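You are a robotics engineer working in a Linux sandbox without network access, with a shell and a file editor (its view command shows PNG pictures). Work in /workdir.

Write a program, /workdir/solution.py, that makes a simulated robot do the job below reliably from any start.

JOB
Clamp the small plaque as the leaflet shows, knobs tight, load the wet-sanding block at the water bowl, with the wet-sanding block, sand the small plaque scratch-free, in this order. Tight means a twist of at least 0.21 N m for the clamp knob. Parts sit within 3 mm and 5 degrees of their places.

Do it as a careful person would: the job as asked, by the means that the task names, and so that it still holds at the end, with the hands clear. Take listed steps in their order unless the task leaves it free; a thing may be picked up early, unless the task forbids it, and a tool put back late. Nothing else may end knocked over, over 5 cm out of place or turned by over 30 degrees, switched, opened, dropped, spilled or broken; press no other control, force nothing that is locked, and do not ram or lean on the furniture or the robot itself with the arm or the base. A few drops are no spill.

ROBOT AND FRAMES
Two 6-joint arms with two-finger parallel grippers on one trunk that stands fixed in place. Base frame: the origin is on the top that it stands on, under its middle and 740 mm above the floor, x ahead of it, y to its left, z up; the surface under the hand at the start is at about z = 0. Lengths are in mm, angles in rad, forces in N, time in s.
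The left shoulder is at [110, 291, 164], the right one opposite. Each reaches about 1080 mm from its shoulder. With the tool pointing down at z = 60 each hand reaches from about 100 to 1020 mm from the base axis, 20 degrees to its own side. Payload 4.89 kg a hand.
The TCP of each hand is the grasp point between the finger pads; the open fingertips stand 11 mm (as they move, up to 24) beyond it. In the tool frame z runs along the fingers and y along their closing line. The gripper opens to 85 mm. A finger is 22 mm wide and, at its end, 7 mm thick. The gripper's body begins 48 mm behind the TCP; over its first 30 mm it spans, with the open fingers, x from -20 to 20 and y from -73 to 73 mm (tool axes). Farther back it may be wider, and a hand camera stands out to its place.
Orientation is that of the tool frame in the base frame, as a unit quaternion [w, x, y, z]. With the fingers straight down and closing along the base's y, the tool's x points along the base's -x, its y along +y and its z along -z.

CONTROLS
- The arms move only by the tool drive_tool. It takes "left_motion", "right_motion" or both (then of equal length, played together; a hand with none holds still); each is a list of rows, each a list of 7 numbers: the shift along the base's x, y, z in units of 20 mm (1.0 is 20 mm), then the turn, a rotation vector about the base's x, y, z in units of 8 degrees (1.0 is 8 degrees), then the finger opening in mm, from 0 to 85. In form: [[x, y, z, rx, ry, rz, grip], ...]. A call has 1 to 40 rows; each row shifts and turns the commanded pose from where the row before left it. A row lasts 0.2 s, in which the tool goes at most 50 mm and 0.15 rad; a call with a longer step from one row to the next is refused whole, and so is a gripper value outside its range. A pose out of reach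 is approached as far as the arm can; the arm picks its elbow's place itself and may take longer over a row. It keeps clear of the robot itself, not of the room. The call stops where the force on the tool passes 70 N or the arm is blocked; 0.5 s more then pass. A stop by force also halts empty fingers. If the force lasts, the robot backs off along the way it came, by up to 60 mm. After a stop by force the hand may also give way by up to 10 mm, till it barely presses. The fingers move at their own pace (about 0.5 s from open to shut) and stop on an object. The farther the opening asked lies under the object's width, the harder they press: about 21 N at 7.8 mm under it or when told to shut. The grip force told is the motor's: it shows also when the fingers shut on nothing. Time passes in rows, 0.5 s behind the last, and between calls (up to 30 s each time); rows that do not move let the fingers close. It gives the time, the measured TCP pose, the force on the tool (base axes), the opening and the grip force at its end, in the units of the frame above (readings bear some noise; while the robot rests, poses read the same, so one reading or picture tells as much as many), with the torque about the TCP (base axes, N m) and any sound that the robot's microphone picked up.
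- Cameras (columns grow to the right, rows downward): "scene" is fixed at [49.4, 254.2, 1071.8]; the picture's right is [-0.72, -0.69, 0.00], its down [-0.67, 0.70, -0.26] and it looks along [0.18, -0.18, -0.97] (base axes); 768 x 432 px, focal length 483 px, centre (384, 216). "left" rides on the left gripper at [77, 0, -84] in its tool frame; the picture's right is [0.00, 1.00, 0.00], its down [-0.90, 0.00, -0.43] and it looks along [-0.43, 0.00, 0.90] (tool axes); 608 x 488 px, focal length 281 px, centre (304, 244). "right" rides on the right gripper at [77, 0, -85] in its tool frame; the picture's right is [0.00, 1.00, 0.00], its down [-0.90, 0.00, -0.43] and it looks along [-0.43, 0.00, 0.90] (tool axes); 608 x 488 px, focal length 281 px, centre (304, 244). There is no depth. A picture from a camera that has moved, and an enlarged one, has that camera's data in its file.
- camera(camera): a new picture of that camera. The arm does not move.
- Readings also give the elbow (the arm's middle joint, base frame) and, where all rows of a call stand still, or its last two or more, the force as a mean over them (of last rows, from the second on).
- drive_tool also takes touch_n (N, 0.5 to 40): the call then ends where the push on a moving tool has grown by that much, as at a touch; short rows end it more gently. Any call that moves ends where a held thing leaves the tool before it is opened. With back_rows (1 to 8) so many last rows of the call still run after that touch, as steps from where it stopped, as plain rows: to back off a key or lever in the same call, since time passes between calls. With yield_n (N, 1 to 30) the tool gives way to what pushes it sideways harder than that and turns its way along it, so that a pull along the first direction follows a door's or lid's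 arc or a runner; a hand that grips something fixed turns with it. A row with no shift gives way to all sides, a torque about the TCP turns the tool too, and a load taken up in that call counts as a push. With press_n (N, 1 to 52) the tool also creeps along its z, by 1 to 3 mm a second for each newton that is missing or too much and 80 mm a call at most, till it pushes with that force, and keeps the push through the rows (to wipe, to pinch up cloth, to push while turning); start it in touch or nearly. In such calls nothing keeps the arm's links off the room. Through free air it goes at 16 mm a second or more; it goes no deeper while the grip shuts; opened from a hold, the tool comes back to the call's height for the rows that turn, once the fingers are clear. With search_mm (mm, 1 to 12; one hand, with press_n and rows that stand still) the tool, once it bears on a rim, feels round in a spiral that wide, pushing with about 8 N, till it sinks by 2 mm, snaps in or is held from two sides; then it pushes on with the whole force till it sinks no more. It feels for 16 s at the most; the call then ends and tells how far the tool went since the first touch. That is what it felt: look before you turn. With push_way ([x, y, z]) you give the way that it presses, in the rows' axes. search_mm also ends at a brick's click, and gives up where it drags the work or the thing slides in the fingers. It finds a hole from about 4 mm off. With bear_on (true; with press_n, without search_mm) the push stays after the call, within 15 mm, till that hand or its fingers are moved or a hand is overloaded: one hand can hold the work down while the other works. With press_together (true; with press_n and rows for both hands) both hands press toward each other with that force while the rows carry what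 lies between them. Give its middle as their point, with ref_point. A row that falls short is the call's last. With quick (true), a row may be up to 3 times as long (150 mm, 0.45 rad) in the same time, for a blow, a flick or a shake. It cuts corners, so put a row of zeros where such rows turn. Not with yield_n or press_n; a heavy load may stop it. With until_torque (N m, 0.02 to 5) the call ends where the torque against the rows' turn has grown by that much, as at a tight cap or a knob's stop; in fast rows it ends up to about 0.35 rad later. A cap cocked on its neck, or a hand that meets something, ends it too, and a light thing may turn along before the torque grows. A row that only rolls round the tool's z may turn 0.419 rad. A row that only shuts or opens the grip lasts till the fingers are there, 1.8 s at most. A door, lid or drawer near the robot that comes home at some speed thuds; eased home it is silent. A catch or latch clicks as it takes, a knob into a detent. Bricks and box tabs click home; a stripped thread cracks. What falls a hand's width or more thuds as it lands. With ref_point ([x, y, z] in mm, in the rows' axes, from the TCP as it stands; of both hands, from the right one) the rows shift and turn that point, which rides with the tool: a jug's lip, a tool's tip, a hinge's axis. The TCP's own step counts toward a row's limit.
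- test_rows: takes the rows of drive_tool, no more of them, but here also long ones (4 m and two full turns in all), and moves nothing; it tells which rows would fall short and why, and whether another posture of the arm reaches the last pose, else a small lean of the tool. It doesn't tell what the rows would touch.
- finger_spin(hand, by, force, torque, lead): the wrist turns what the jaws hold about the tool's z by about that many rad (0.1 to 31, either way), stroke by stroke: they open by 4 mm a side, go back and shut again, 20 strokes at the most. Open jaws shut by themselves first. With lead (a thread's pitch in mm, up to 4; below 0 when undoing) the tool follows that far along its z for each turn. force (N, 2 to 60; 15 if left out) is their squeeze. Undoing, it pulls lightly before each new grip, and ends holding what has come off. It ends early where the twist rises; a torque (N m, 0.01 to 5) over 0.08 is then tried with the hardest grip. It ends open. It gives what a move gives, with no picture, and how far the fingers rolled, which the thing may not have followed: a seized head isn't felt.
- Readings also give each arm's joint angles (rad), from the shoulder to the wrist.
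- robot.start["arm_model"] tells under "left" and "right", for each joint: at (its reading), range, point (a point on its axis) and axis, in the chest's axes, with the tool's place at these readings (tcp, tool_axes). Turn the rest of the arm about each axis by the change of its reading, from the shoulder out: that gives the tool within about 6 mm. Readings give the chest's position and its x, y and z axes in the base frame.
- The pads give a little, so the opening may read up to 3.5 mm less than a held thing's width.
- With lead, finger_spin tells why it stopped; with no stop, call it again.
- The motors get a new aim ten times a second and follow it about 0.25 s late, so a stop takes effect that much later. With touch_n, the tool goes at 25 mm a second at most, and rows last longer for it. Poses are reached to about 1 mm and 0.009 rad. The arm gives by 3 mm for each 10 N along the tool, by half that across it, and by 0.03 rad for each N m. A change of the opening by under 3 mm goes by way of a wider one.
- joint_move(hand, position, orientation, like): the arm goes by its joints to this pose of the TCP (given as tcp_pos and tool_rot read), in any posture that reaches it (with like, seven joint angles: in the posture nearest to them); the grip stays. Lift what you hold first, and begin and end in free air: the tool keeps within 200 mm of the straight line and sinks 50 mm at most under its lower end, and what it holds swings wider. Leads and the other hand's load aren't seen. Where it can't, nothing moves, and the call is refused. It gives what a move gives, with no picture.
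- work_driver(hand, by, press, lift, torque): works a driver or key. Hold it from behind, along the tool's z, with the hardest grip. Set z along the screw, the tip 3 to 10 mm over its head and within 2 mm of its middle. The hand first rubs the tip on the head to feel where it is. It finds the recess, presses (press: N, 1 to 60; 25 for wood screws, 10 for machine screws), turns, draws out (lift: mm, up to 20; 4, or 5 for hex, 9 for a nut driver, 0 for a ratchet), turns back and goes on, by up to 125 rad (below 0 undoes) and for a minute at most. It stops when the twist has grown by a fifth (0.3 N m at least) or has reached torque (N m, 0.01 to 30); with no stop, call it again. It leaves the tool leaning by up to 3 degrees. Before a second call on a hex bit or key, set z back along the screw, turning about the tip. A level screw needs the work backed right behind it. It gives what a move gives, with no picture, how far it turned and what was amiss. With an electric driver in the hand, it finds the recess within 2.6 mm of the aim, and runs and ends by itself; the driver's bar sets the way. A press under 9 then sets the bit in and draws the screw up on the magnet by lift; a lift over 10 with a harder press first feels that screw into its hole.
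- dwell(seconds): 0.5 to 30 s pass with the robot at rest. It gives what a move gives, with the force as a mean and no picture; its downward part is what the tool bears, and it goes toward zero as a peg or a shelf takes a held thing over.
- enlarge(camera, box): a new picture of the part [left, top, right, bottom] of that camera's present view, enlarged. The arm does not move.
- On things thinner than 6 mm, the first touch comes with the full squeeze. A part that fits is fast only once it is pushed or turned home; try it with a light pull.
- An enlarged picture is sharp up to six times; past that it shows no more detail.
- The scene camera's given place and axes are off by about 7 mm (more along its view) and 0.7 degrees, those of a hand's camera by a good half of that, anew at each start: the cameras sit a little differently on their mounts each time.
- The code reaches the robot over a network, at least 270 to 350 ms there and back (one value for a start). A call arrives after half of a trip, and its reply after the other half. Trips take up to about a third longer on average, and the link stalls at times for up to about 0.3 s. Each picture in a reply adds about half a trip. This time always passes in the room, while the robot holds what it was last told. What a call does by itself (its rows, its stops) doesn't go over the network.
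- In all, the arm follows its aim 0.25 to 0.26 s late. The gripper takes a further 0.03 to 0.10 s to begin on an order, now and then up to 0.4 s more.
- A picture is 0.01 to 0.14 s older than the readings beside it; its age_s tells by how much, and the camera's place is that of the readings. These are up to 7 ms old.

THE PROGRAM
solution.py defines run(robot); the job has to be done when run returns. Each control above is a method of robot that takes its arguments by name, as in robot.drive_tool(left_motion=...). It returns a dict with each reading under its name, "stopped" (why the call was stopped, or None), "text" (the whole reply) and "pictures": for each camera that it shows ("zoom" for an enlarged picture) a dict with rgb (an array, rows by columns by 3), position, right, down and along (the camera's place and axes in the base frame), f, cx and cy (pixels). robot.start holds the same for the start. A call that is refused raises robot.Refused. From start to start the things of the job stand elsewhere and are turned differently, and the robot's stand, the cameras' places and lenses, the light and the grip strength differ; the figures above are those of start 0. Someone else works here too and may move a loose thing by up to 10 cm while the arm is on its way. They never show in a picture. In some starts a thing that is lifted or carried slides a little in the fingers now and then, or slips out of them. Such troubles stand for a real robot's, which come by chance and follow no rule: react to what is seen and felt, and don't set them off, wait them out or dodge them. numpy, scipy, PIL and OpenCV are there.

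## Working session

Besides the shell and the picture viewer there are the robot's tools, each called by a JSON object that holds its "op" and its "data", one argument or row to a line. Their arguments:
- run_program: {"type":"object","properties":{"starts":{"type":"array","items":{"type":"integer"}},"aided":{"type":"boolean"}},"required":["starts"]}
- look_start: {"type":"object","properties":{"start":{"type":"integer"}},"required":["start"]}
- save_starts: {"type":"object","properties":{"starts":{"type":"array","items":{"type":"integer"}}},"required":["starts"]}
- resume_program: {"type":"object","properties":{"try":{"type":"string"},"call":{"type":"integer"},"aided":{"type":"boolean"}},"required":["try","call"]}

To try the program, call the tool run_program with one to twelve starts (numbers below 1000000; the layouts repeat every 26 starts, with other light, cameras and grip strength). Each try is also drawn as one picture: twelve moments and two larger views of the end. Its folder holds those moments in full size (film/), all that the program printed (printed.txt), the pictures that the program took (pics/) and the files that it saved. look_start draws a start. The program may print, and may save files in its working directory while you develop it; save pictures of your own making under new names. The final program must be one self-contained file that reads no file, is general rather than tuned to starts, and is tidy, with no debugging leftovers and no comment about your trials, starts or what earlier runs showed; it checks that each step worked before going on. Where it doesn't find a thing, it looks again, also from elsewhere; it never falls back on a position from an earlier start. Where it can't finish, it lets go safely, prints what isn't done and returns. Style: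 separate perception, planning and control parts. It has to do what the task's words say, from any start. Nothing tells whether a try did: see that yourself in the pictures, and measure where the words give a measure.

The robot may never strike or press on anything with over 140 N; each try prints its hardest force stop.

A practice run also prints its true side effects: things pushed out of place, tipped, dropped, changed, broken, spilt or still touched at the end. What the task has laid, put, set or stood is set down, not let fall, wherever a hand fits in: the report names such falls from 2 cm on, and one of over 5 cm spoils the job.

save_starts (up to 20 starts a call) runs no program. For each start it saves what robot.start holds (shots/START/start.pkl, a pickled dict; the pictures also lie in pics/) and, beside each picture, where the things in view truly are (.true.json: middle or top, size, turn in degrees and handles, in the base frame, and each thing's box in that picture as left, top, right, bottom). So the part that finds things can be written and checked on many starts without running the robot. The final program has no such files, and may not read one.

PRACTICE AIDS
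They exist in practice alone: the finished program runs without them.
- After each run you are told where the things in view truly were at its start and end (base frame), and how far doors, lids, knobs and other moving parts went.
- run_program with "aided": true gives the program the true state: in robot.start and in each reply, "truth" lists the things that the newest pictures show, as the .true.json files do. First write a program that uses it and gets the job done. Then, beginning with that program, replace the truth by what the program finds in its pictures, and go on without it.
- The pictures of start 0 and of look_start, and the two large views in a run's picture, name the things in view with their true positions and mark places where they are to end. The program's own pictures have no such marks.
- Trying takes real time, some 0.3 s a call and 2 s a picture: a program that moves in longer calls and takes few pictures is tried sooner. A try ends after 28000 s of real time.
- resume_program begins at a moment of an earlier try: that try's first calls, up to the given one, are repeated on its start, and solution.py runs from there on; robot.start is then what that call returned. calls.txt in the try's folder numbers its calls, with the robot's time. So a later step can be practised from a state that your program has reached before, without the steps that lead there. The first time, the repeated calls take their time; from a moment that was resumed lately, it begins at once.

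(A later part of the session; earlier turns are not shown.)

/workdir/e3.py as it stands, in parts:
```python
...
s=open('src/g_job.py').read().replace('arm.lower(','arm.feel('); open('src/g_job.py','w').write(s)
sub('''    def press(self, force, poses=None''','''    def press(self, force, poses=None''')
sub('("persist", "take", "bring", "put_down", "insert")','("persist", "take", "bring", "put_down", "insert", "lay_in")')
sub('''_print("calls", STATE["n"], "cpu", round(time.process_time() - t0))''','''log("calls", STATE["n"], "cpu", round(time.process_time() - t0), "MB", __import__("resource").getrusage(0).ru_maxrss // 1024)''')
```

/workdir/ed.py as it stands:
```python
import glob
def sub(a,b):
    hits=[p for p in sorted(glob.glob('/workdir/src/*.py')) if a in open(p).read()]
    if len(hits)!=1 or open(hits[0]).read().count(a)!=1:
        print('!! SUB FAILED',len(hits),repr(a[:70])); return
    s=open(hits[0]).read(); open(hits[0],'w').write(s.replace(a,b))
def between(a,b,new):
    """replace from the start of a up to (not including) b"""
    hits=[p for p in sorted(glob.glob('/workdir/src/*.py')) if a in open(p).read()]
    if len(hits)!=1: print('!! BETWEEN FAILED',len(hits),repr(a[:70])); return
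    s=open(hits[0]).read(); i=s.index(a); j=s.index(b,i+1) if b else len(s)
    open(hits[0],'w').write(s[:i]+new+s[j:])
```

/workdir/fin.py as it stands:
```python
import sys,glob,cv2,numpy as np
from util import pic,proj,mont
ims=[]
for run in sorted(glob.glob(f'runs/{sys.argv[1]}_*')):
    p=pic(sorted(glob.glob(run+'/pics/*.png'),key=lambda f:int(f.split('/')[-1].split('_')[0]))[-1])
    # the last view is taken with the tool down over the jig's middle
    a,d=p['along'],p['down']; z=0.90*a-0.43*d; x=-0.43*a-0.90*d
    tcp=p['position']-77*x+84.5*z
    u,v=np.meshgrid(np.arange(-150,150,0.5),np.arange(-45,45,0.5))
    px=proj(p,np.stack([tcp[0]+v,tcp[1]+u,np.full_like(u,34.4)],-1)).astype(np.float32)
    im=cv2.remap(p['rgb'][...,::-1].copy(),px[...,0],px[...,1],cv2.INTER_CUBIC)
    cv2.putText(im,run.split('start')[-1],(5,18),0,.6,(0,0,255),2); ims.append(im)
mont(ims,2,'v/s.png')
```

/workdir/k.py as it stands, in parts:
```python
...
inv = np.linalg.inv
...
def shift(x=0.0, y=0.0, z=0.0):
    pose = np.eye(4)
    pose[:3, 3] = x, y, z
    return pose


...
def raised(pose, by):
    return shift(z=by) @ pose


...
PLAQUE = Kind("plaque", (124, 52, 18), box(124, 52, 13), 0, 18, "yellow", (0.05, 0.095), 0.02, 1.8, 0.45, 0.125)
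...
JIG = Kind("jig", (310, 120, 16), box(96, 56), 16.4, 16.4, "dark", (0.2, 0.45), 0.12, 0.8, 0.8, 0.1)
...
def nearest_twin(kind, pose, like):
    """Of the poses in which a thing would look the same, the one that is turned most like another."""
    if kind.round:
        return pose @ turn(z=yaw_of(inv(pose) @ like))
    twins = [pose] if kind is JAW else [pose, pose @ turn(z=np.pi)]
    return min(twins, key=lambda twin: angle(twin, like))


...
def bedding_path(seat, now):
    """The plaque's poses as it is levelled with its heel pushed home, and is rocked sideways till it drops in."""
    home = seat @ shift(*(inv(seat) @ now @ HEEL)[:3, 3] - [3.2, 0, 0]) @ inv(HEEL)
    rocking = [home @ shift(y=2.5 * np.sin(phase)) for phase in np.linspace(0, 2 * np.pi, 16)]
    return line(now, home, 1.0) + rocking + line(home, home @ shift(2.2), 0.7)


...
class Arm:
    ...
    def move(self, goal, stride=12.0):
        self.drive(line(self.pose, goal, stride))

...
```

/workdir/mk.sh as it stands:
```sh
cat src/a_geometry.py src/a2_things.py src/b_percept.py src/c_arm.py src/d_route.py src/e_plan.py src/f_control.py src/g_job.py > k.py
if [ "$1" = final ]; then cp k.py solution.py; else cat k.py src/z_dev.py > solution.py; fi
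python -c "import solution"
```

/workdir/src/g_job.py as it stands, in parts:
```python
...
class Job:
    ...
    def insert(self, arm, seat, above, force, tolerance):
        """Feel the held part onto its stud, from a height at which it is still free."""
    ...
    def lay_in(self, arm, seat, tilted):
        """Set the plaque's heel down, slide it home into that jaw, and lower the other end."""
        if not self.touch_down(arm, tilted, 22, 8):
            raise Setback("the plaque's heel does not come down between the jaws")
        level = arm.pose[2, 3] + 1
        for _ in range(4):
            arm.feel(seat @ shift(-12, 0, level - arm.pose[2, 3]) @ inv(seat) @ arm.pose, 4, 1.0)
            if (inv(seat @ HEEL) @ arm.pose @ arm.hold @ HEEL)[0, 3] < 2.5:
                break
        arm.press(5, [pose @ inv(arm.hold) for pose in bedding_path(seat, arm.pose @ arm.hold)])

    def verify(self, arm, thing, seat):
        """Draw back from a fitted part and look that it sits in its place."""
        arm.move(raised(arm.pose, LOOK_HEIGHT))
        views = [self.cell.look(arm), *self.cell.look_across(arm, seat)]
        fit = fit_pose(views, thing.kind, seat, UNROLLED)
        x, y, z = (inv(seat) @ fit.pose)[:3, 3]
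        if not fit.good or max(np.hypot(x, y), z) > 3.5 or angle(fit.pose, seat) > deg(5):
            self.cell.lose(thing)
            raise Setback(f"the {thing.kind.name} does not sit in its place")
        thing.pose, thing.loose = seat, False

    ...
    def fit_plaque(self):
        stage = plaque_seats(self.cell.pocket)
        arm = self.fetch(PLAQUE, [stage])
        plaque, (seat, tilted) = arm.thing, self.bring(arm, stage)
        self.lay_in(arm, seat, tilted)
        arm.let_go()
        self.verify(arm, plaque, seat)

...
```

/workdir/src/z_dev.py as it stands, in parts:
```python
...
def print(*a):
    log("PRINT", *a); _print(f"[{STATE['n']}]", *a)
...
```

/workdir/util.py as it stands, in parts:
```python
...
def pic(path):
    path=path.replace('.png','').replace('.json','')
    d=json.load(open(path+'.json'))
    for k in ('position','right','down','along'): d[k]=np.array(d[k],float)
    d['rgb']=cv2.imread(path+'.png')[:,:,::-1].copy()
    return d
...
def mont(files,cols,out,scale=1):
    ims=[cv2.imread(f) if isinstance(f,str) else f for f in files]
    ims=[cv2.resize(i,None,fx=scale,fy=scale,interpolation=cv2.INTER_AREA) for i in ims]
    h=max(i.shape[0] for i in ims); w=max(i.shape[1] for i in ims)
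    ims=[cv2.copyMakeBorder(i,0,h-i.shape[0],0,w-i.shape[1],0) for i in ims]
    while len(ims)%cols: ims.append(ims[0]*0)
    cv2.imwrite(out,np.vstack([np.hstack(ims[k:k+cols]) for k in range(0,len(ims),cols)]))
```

View /workdir/v/s.png

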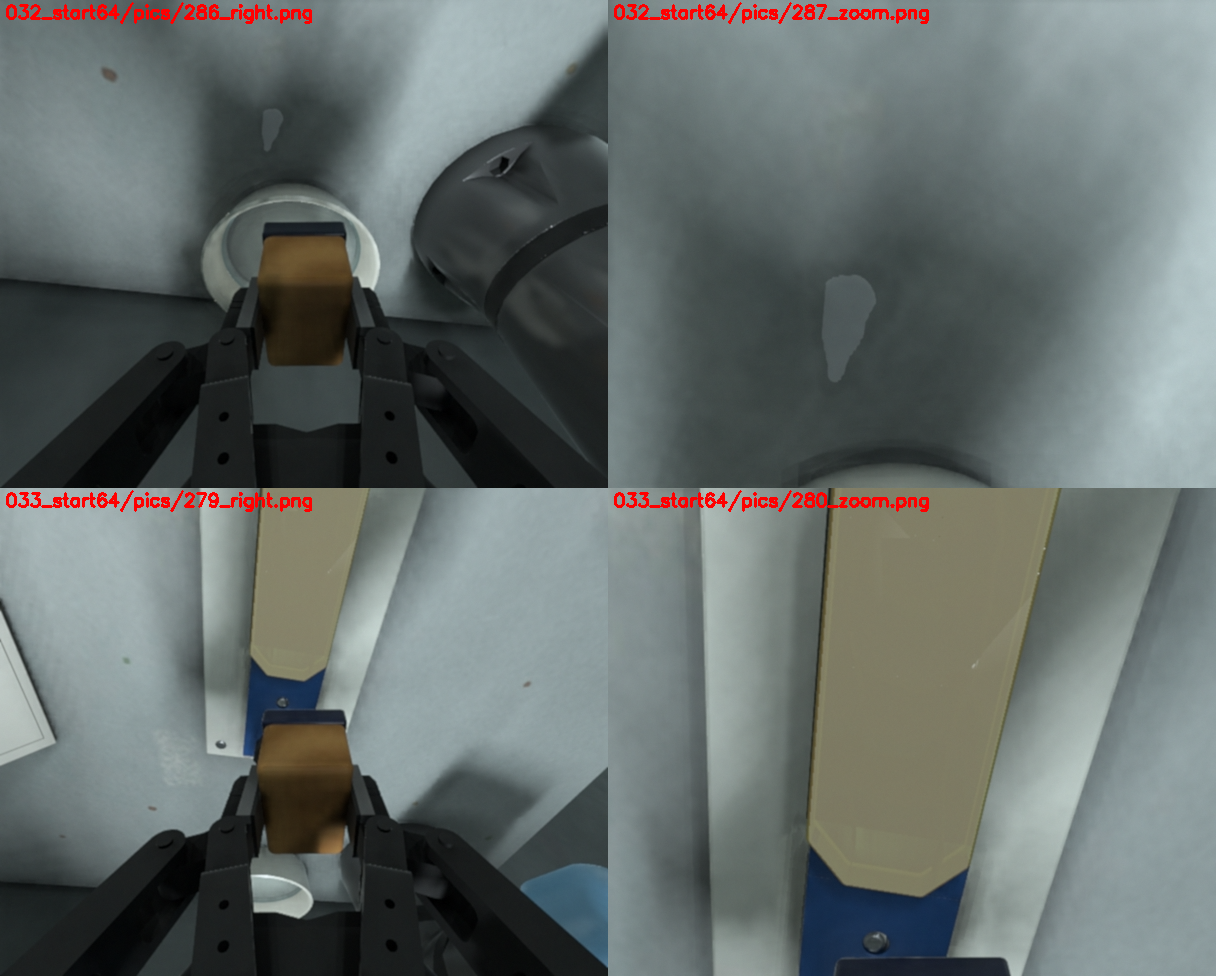

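```bash
cd /workdir && cmp solution.py runs/030_start60/solution.py && echo same
```

```text
same
```

{"op": "run_program", "data": {
  "starts": [70,71,72,73,74,75,76,77,78,79]
}}

```text
start 70: the program ran to its end; ended at 865 s after 282 calls; force stops 0; side effects: none; picture: runs/034_start70/film.png
truly, at the start (base frame, mm): small plaque middle [110.0, 234.0, 9.0], turned 58.0 degrees; jig jaw middle [135.0, 53.0, 6.0], turned 136.0 degrees; jig jaw middle [119.0, -69.0, 6.0], turned -38.0 degrees; clamp knob middle [256.0, -86.0, 10.0], turned 14.0 degrees; clamp knob middle [386.0, -133.0, 10.0], turned -38.0 degrees; wet-sanding block middle [384.0, 292.0, 21.0], turned -8.0 degrees; water bowl middle [359.0, 430.0, 22.0], turned -142.0 degrees; sanding leaflet middle [594.0, 83.0, 133.0], turned -93.0 degrees
truly, at the end (base frame, mm): small plaque middle [296.0, 104.0, 25.0], turned 91.0 degrees; jig jaw middle [295.0, 201.0, 22.0], turned 88.0 degrees; jig jaw middle [295.0, 8.0, 22.0], turned -91.0 degrees; clamp knob middle [295.0, 229.0, 38.0], turned 1.0 degrees; clamp knob middle [295.0, -19.0, 38.0], turned -49.0 degrees; wet-sanding block middle [384.0, 293.0, 21.0], turned -8.0 degrees; water bowl middle [359.0, 430.0, 22.0], turned -142.0 degrees; sanding leaflet middle [594.0, 83.0, 133.0], turned -93.0 degrees; orange t-shirt middle [353.0, -317.0, 31.0]
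Setback (fit the first jaw): the jig jaw is no longer where it was.

start 71: the program ran to its end; ended at 802 s after 269 calls; force stops 0; side effects: none; picture: runs/034_start71/film.png
truly, at the start (base frame, mm): small plaque middle [127.0, 230.0, 9.0], turned 13.0 degrees; jig jaw middle [178.0, -68.0, 6.0], turned -110.0 degrees; jig jaw middle [141.0, 51.0, 6.0], turned -61.0 degrees; clamp knob middle [420.0, 3.0, 10.0], turned 13.0 degrees; clamp knob middle [348.0, -129.0, 10.0], turned 86.0 degrees; wet-sanding block middle [417.0, 118.0, 21.0], turned 25.0 degrees; water bowl middle [365.0, 445.0, 22.0], turned -107.0 degrees; sanding leaflet middle [599.0, 163.0, 133.0], turned -84.0 degrees; orange t-shirt middle [353.0, -317.0, 31.0]
truly, at the end (base frame, mm): small plaque middle [297.0, 104.0, 25.0], turned 91.0 degrees; jig jaw middle [295.0, 8.0, 22.0], turned -91.0 degrees; jig jaw middle [294.0, 202.0, 22.0], turned 90.0 degrees; clamp knob middle [295.0, 229.0, 38.0], turned -17.0 degrees; clamp knob middle [295.0, -19.0, 38.0], turned 63.0 degrees; wet-sanding block middle [417.0, 118.0, 21.0], turned 25.0 degrees; water bowl middle [365.0, 445.0, 22.0], turned -107.0 degrees; sanding leaflet middle [599.0, 163.0, 133.0], turned -84.0 degrees; orange t-shirt middle [353.0, -317.0, 31.0]

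start 72: the program ran to its end; ended at 846 s after 288 calls; force stops 0; side effects: none; picture: runs/034_start72/film.png
truly, at the start (base frame, mm): small plaque middle [250.0, 414.0, 9.0], turned 3.0 degrees; jig jaw middle [107.0, 132.0, 6.0], turned -45.0 degrees; jig jaw middle [121.0, 7.0, 6.0], turned 104.0 degrees; clamp knob middle [421.0, 148.0, 10.0], turned 168.0 degrees; clamp knob middle [401.0, 9.0, 10.0], turned 1.0 degrees; wet-sanding block middle [407.0, 222.0, 21.0], turned 91.0 degrees; water bowl middle [456.0, 537.0, 22.0], turned -109.0 degrees; sanding leaflet middle [584.0, 205.0, 133.0], turned -90.0 degrees; orange t-shirt middle [353.0, -217.0, 31.0]
truly, at the end (base frame, mm): small plaque middle [295.0, 204.0, 25.0], turned 90.0 degrees; jig jaw middle [295.0, 302.0, 22.0], turned 90.0 degrees; jig jaw middle [296.0, 109.0, 22.0], turned -90.0 degrees; clamp knob middle [295.0, 329.0, 38.0], turned 146.0 degrees; clamp knob middle [295.0, 81.0, 38.0], turned -22.0 degrees; wet-sanding block middle [407.0, 220.0, 21.0], turned 91.0 degrees; water bowl middle [456.0, 537.0, 22.0], turned -109.0 degrees; sanding leaflet middle [584.0, 205.0, 133.0], turned -90.0 degrees; orange t-shirt middle [353.0, -217.0, 31.0]
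Setback (fit the second jaw): the jig jaw is no longer where it was.

start 73: the program ran to its end; ended at 820 s after 286 calls; force stops 0; side effects: none; picture: runs/034_start73/film.png
truly, at the start (base frame, mm): small plaque middle [114.0, 191.0, 9.0], turned 129.0 degrees; jig jaw middle [324.0, -139.0, 6.0], turned -108.0 degrees; jig jaw middle [115.0, -29.0, 6.0], turned -57.0 degrees; clamp knob middle [406.0, -73.0, 10.0], turned -58.0 degrees; clamp knob middle [401.0, -200.0, 10.0], turned 38.0 degrees; wet-sanding block middle [259.0, 325.0, 21.0], turned -23.0 degrees; water bowl middle [333.0, 477.0, 22.0], turned -42.0 degrees; sanding leaflet middle [604.0, 122.0, 133.0], turned -95.0 degrees; orange t-shirt middle [353.0, -317.0, 31.0]
truly, at the end (base frame, mm): small plaque middle [296.0, 104.0, 25.0], turned 91.0 degrees; jig jaw middle [295.0, 8.0, 22.0], turned -90.0 degrees; jig jaw middle [295.0, 201.0, 22.0], turned 90.0 degrees; clamp knob middle [295.0, 229.0, 38.0], turned -79.0 degrees; clamp knob middle [295.0, -19.0, 38.0], turned 17.0 degrees; wet-sanding block middle [260.0, 324.0, 21.0], turned -24.0 degrees; water bowl middle [333.0, 477.0, 22.0], turned -42.0 degrees; sanding leaflet middle [604.0, 122.0, 133.0], turned -95.0 degrees; orange t-shirt middle [353.0, -317.0, 31.0]
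Setback (fit the second jaw): the jig jaw is no longer where it was.

start 74: the program ran to its end; ended at 948 s after 346 calls; force stops 0; side effects: none; picture: runs/034_start74/film.png
truly, at the start (base frame, mm): small plaque middle [150.0, 279.0, 9.0], turned 32.0 degrees; jig jaw middle [167.0, 55.0, 6.0], turned -139.0 degrees; jig jaw middle [323.0, -145.0, 6.0], turned -70.0 degrees; clamp knob middle [493.0, -82.0, 10.0], turned -176.0 degrees; clamp knob middle [448.0, -185.0, 10.0], turned -72.0 degrees; wet-sanding block middle [400.0, 284.0, 21.0], turned -66.0 degrees; water bowl middle [338.0, 419.0, 22.0], turned 79.0 degrees; sanding leaflet middle [595.0, 184.0, 133.0], turned -87.0 degrees
truly, at the end (base frame, mm): small plaque middle [294.0, 105.0, 25.0], turned 91.0 degrees; jig jaw middle [295.0, 202.0, 22.0], turned 90.0 degrees; jig jaw middle [295.0, 8.0, 22.0], turned -91.0 degrees; clamp knob middle [295.0, -19.0, 38.0], turned 170.0 degrees; clamp knob middle [295.0, 229.0, 38.0], turned -96.0 degrees; wet-sanding block middle [400.0, 283.0, 21.0], turned -66.0 degrees; water bowl middle [338.0, 419.0, 22.0], turned 79.0 degrees; sanding leaflet middle [595.0, 184.0, 133.0], turned -87.0 degrees; orange t-shirt middle [353.0, -317.0, 31.0]
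Setback (tighten the second knob): the clamp knob is no longer where it was.

start 75: the program ran to its end; ended at 850 s after 294 calls; force stops 0; side effects: none; picture: runs/034_start75/film.png
truly, at the start (base frame, mm): small plaque middle [194.0, 293.0, 9.0], turned 17.0 degrees; jig jaw middle [102.0, -41.0, 6.0], turned -80.0 degrees; jig jaw middle [227.0, -114.0, 6.0], turned -59.0 degrees; clamp knob middle [412.0, 101.0, 10.0], turned 2.0 degrees; clamp knob middle [453.0, -179.0, 10.0], turned 163.0 degrees; wet-sanding block middle [409.0, 210.0, 21.0], turned -100.0 degrees; water bowl middle [297.0, 447.0, 22.0], turned -17.0 degrees; sanding leaflet middle [594.0, 109.0, 133.0], turned -93.0 degrees
truly, at the end (base frame, mm): small plaque middle [294.0, 105.0, 25.0], turned 91.0 degrees; jig jaw middle [294.0, 9.0, 22.0], turned -90.0 degrees; jig jaw middle [295.0, 201.0, 22.0], turned 89.0 degrees; clamp knob middle [295.0, 229.0, 38.0], turned -26.0 degrees; clamp knob middle [295.0, -19.0, 38.0], turned 145.0 degrees; wet-sanding block middle [408.0, 210.0, 21.0], turned -100.0 degrees; sanding leaflet middle [594.0, 109.0, 133.0], turned -93.0 degrees; orange t-shirt middle [353.0, -317.0, 31.0]
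Setback (lay the plaque between the jaws): the plaque slipped out of the fingers.

start 76: the program ran to its end; ended at 883 s after 306 calls; force stops 0; side effects: none; picture: runs/034_start76/film.png
truly, at the start (base frame, mm): small plaque middle [317.0, 605.0, 9.0], turned 167.0 degrees; jig jaw middle [125.0, 218.0, 6.0], turned -138.0 degrees; jig jaw middle [333.0, 142.0, 6.0], turned 6.0 degrees; clamp knob middle [383.0, 319.0, 10.0], turned 172.0 degrees; clamp knob middle [464.0, 357.0, 10.0], turned -64.0 degrees; wet-sanding block middle [473.0, 680.0, 21.0], turned -134.0 degrees; water bowl middle [86.0, 736.0, 22.0], turned 35.0 degrees; orange t-shirt middle [353.0, -17.0, 31.0]; sanding leaflet middle [622.0, 405.0, 133.0], turned -92.0 degrees
truly, at the end (base frame, mm): small plaque middle [295.0, 405.0, 25.0], turned 89.0 degrees; jig jaw middle [294.0, 309.0, 22.0], turned -90.0 degrees; jig jaw middle [295.0, 502.0, 22.0], turned 92.0 degrees; clamp knob middle [295.0, 529.0, 38.0], turned 142.0 degrees; clamp knob middle [295.0, 281.0, 38.0], turned -89.0 degrees; wet-sanding block middle [473.0, 679.0, 21.0], turned -135.0 degrees; water bowl middle [86.0, 736.0, 22.0], turned 35.0 degrees; sanding leaflet middle [622.0, 405.0, 133.0], turned -92.0 degrees
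Setback (fit the first jaw): the jig jaw is no longer where it was.

start 77: the program ran to its end; ended at 1252 s after 500 calls; force stops 0; side effects: none; picture: runs/034_start77/film.png
truly, at the start (base frame, mm): small plaque middle [318.0, 568.0, 9.0], turned -175.0 degrees; jig jaw middle [132.0, 2.0, 6.0], turned 14.0 degrees; jig jaw middle [154.0, 267.0, 6.0], turned -68.0 degrees; clamp knob middle [437.0, 128.0, 10.0], turned -126.0 degrees; clamp knob middle [346.0, 76.0, 10.0], turned 50.0 degrees; wet-sanding block middle [393.0, 464.0, 21.0], turned -66.0 degrees; water bowl middle [128.0, 614.0, 22.0], turned 7.0 degrees; orange t-shirt middle [353.0, -117.0, 31.0]; sanding leaflet middle [586.0, 274.0, 133.0], turned -91.0 degrees
truly, at the end (base frame, mm): small plaque middle [295.0, 305.0, 25.0], turned 91.0 degrees; jig jaw middle [295.0, 401.0, 22.0], turned 89.0 degrees; jig jaw middle [295.0, 208.0, 22.0], turned -91.0 degrees; clamp knob middle [295.0, 429.0, 38.0], turned -139.0 degrees; clamp knob middle [295.0, 181.0, 38.0], turned 25.0 degrees; wet-sanding block middle [395.0, 465.0, 21.0], turned -65.0 degrees; water bowl middle [128.0, 614.0, 22.0], turned 7.0 degrees; sanding leaflet middle [586.0, 274.0, 133.0], turned -91.0 degrees; orange t-shirt middle [353.0, -117.0, 31.0]
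Setback (fit the first jaw): the jig jaw is no longer where it was.
Setback (fit the first jaw): the jig jaw slipped out of the fingers.
Setback (fit the first jaw): the jig jaw slipped out of the fingers.
Setback (fit the second jaw): the jig jaw slipped out of the fingers.
Setback (lay the plaque between the jaws): the plaque does not sit in its place.

start 78: the program ran to its end; ended at 927 s after 337 calls; force stops 0; side effects: none; picture: runs/034_start78/film.png
truly, at the start (base frame, mm): small plaque middle [282.0, 331.0, 9.0], turned 44.0 degrees; jig jaw middle [185.0, -153.0, 6.0], turned 68.0 degrees; jig jaw middle [120.0, 96.0, 6.0], turned 0.0 degrees; clamp knob middle [281.0, -119.0, 10.0], turned 140.0 degrees; clamp knob middle [378.0, -134.0, 10.0], turned 137.0 degrees; wet-sanding block middle [406.0, 215.0, 21.0], turned 159.0 degrees; water bowl middle [343.0, 492.0, 22.0], turned -76.0 degrees; sanding leaflet middle [564.0, 157.0, 133.0], turned -91.0 degrees; orange t-shirt middle [353.0, -317.0, 31.0]
truly, at the end (base frame, mm): small plaque middle [296.0, 104.0, 25.0], turned 90.0 degrees; jig jaw middle [295.0, 8.0, 22.0], turned -90.0 degrees; jig jaw middle [296.0, 202.0, 22.0], turned 90.0 degrees; clamp knob middle [295.0, 229.0, 38.0], turned 123.0 degrees; clamp knob middle [295.0, -19.0, 38.0], turned 106.0 degrees; wet-sanding block middle [403.0, 216.0, 21.0], turned 159.0 degrees; sanding leaflet middle [564.0, 157.0, 133.0], turned -91.0 degrees; orange t-shirt middle [353.0, -317.0, 31.0]
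Setback (fit the first jaw): the jig jaw is no longer where it was.
Setback (lay the plaque between the jaws): the plaque slipped out of the fingers.

start 79: the program ran to its end; ended at 800 s after 252 calls; force stops 0; side effects: none; picture: runs/034_start79/film.png
truly, at the start (base frame, mm): small plaque middle [282.0, 322.0, 9.0], turned 177.0 degrees; jig jaw middle [143.0, -35.0, 6.0], turned -47.0 degrees; jig jaw middle [245.0, -113.0, 6.0], turned -98.0 degrees; clamp knob middle [410.0, 110.0, 10.0], turned -168.0 degrees; clamp knob middle [310.0, -119.0, 10.0], turned 1.0 degrees; wet-sanding block middle [408.0, 307.0, 21.0], turned 93.0 degrees; water bowl middle [275.0, 489.0, 22.0], turned -150.0 degrees; sanding leaflet middle [567.0, 117.0, 133.0], turned -97.0 degrees; orange t-shirt middle [353.0, -317.0, 31.0]
truly, at the end (base frame, mm): small plaque middle [295.0, 104.0, 25.0], turned 90.0 degrees; jig jaw middle [295.0, 201.0, 22.0], turned 92.0 degrees; jig jaw middle [295.0, 8.0, 22.0], turned -89.0 degrees; clamp knob middle [295.0, 229.0, 38.0], turned 152.0 degrees; clamp knob middle [295.0, -19.0, 38.0], turned -29.0 degrees; wet-sanding block middle [408.0, 306.0, 21.0], turned 93.0 degrees; sanding leaflet middle [567.0, 117.0, 133.0], turned -97.0 degrees; orange t-shirt middle [353.0, -317.0, 31.0]
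```

```bash
cd /workdir && python fin.py 034 && cat > t39.py <<'E'
import sys,glob,cv2,numpy as np
from util import pic,proj,mont
run=sys.argv[1]; c=np.array([float(a) for a in sys.argv[2:4]])
F=sorted(glob.glob(run+'/pics/*.png'),key=lambda f:int(f.split('/')[-1].split('_')[0]))
for f in F[-int(sys.argv[4]):]:
    if 'scene' in f: continue
    p=pic(f); a,d=p['along'],p['down']; tcp=p['position']-77*(-0.43*a-0.90*d)+84.5*(0.90*a-0.43*d)
    print(f.split('/')[-1],tcp.round(0),end='; ')
E
python t39.py runs/034_start77 295 305 26
```

```text
397_right.png [295. 183. 103.]; 416_right.png [296. 305. 150.]; 419_right.png [295. 306. 149.]; 425_left.png [317. 557. 117.]; 430_left.png [320. 569.  27.]; 436_left.png [295. 302. 101.]; 446_left.png [296. 299. 141.]; 450_left.png [295. 305. 147.]; 455_right.png [297. 304. 260.]; 459_right.png [237. 302. 122.]; 462_right.png [339. 246. 119.]; 465_right.png [370. 303. 120.]; 468_right.png [271. 245. 119.]; 472_right.png [296. 307. 138.]; 476_right.png [297. 306.  47.]; 484_right.png [296. 305.  97.]; 494_right.png [296. 305. 129.]; 498_right.png [294. 304. 147.]; 504_left.png [392. 458. 134.]; 508_left.png [396. 458.  43.]; 514_left.png [133. 621. 115.]; 515_left.png [133. 621. 115.]; 525_left.png [300. 305. 115.]; 536_left.png [394. 460. 123.]; 545_right.png [296. 305. 150.]; 548_right.png [295. 305. 148.]; 
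```

View /workdir/v/s.png

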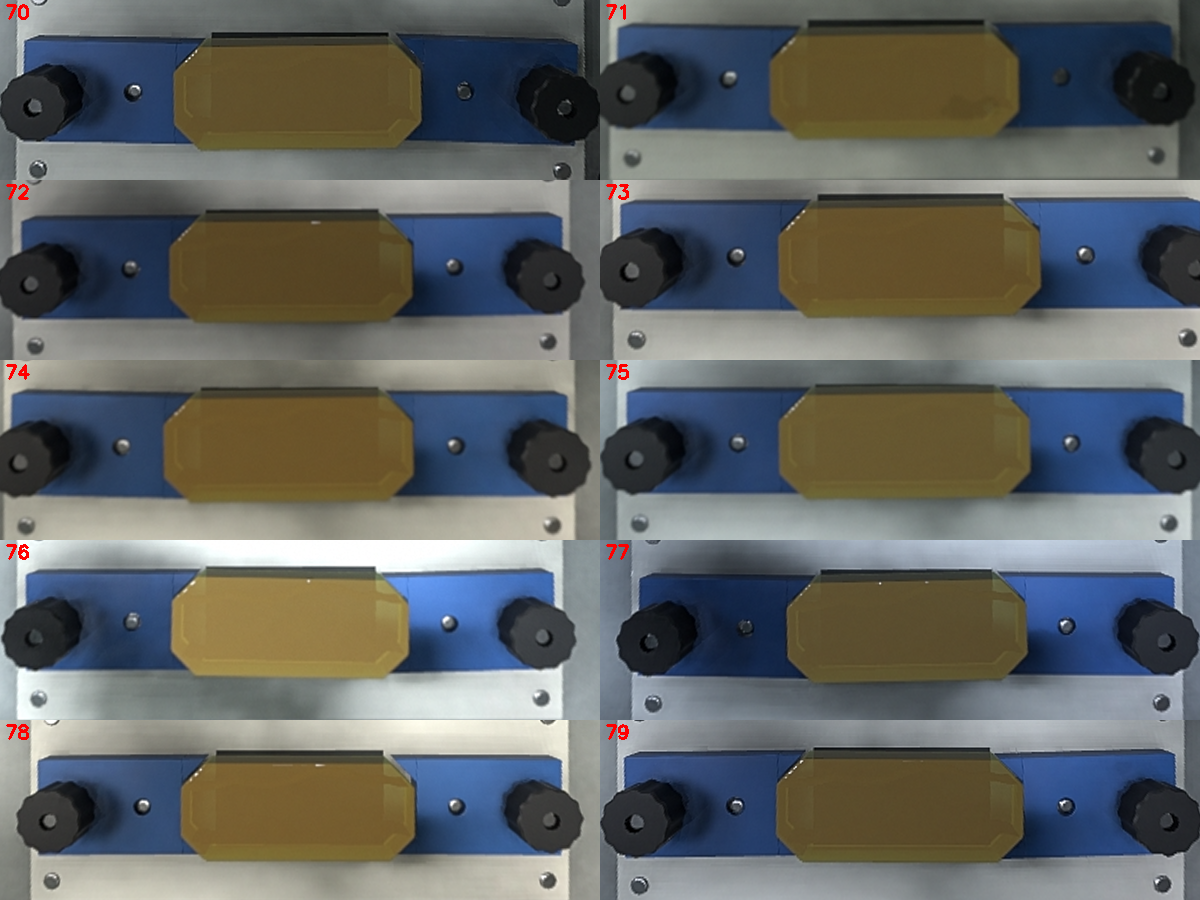

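```bash
cd /workdir && python - <<'E'
from util import mont
P='runs/034_start77/pics/'
mont([P+f+'.png' for f in ('430_left','436_left','446_left','450_left')],2,'v/s.png')
E
sed -n 396,412p runs/034_start77/calls.txt | tr '\n' ';'
```

```text
396 1048.8 s drive_tool;397 1050.1 s drive_tool;398 1057.0 s drive_tool;399 1058.6 s drive_tool;400 1061.1 s drive_tool;401 1061.6 s camera;402 1062.1 s test_rows;403 1065.8 s drive_tool;404 1067.0 s drive_tool;405 1067.3 s camera;406 1068.4 s test_rows;407 1071.2 s drive_tool;408 1071.6 s test_rows;409 1075.0 s drive_tool;410 1075.4 s camera;411 1076.5 s test_rows;412 1078.3 s drive_tool;
```

View /workdir/v/s.png

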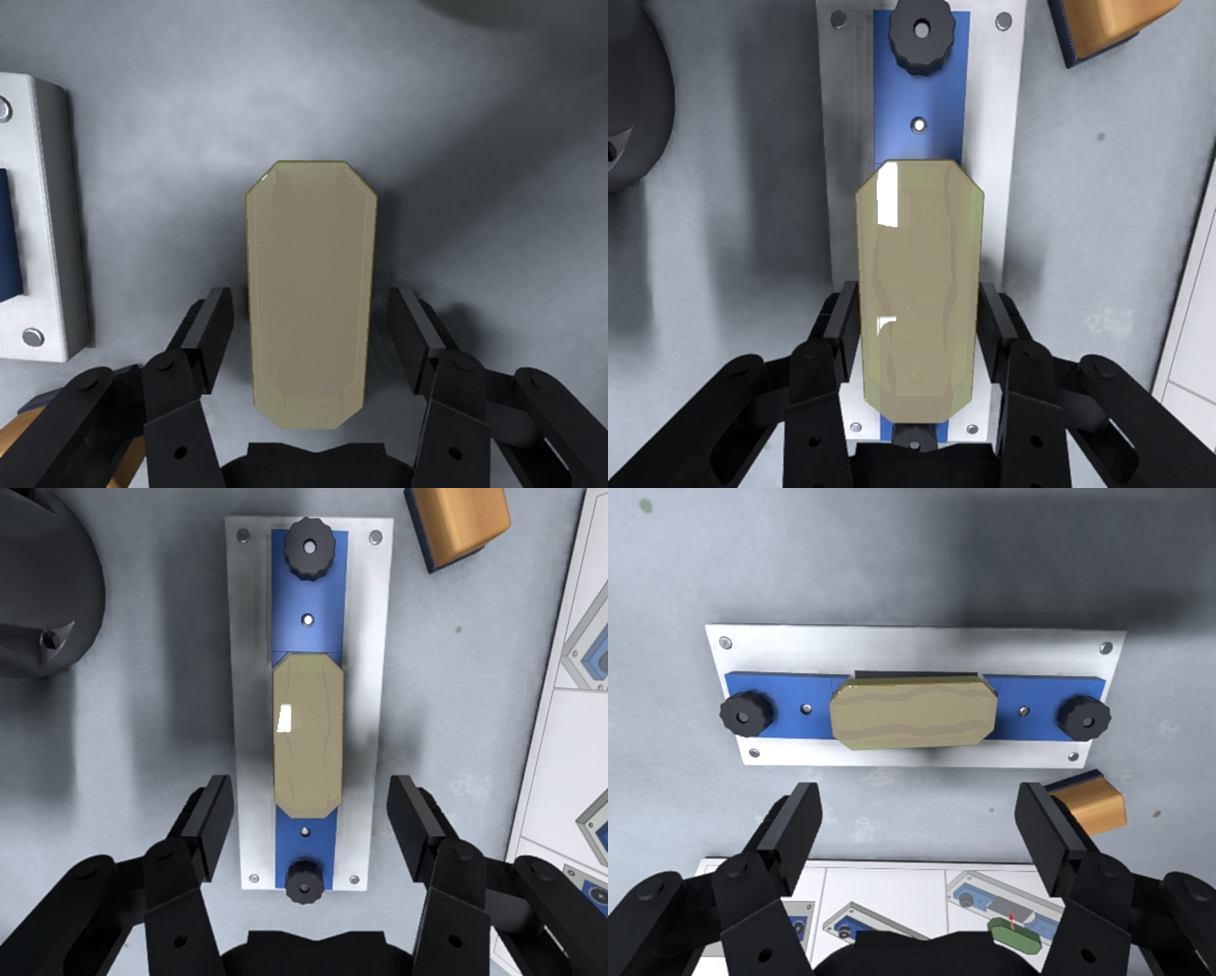

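```bash
cd /workdir && grep -l "leant on\|hardest press" runs/02[0-9]_*/log.txt; for f in $(grep -l "leant on\|hardest press" runs/02[0-9]_*/log.txt); do grep -m1 -B2 "leant on\|hardest press" $f | cut -c1-200; done; python - <<'E'
import sys; sys.path.insert(0,'/workdir')
from ed import *
sub('''        """Set the plaque's heel down, slide it home into that jaw, and lower the other end."""''',
    '''        """Set the plaque's heel down, slide it home into that jaw, lower the other end, and centre it sideways."""''')
sub('''bedding_path(seat, arm.pose @ arm.hold)])
''','''bedding_path(seat, arm.pose @ arm.hold)])
        jig = self.cell.jig
        aside = (inv(jig) @ arm.pose @ arm.hold)[1, 3]
        arm.move(jig @ shift(y=-aside) @ inv(jig) @ arm.pose)
''')
sub("max(np.hypot(x, y), z) > 3.5 or angle","np.hypot(x, y) > 2.7 or z > 3.5 or angle")
sub("self.verify(arm, plaque, seat)","self.verify(arm, plaque, nearest_twin(PLAQUE, raised(self.cell.jig, JIG.high), seat))")
E
sh mk.sh; awk 'length>120{print FILENAME": "FNR": "length}' src/[a-g]*.py; grep -n -A14 "def verify" src/g_job.py
```

```text
runs/026_start300022/log.txt
runs/028_start400004/log.txt
>> make_way left 
314 t840 drive r 12  (249.4,-42.1,340.9|45.0|-0.0,-0.4) f [-0.1, -0.9, 0.3] w 85.1 
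316 t844 drive l 23  (150.5,193.5,413.4|32.9|0.7,0.6) f [0.6, 0.0, -0.4] w 85.2 the left forearm leant on something, up to 34 N | stopped in row 13 (left hand): the arm was blocked (forearm on somethi
>> bring left 
255 t795 drive l 8  (457.2,538.6,115.5|-80.1|0.0,11.7) f [-0.3, 0.3, 0.4] w 37.9 
256 t797 drive l 4  (457.8,533.8,114.2|-80.4|0.3,-8.0) f [0.7, 0.3, -0.3] w 37.9 the left forearm leant on something, up to 76 N | hardest press of base, trunk or arm so far: 75 N | stopped in row 4 (
212:    def verify(self, arm, thing, seat):
213-        """Draw back from a fitted part and look that it sits in its place."""
214-        arm.move(raised(arm.pose, LOOK_HEIGHT))
215-        views = [self.cell.look(arm), *self.cell.look_across(arm, seat)]
216-        fit = fit_pose(views, thing.kind, seat, UNROLLED)
217-        x, y, z = (inv(seat) @ fit.pose)[:3, 3]
218-        if not fit.good or np.hypot(x, y) > 2.7 or z > 3.5 or angle(fit.pose, seat) > deg(5):
219-            self.cell.lose(thing)
220-            raise Setback(f"the {thing.kind.name} does not sit in its place")
221-        thing.pose, thing.loose = seat, False
222-
223-    def fit_jaw(self, end):
224-        """Put a jaw over the stud and the pin at one end of the jig."""
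225-        stage = jaw_seats(self.cell.jig, end)
226-        arm = self.fetch(JAW, [stage])
```

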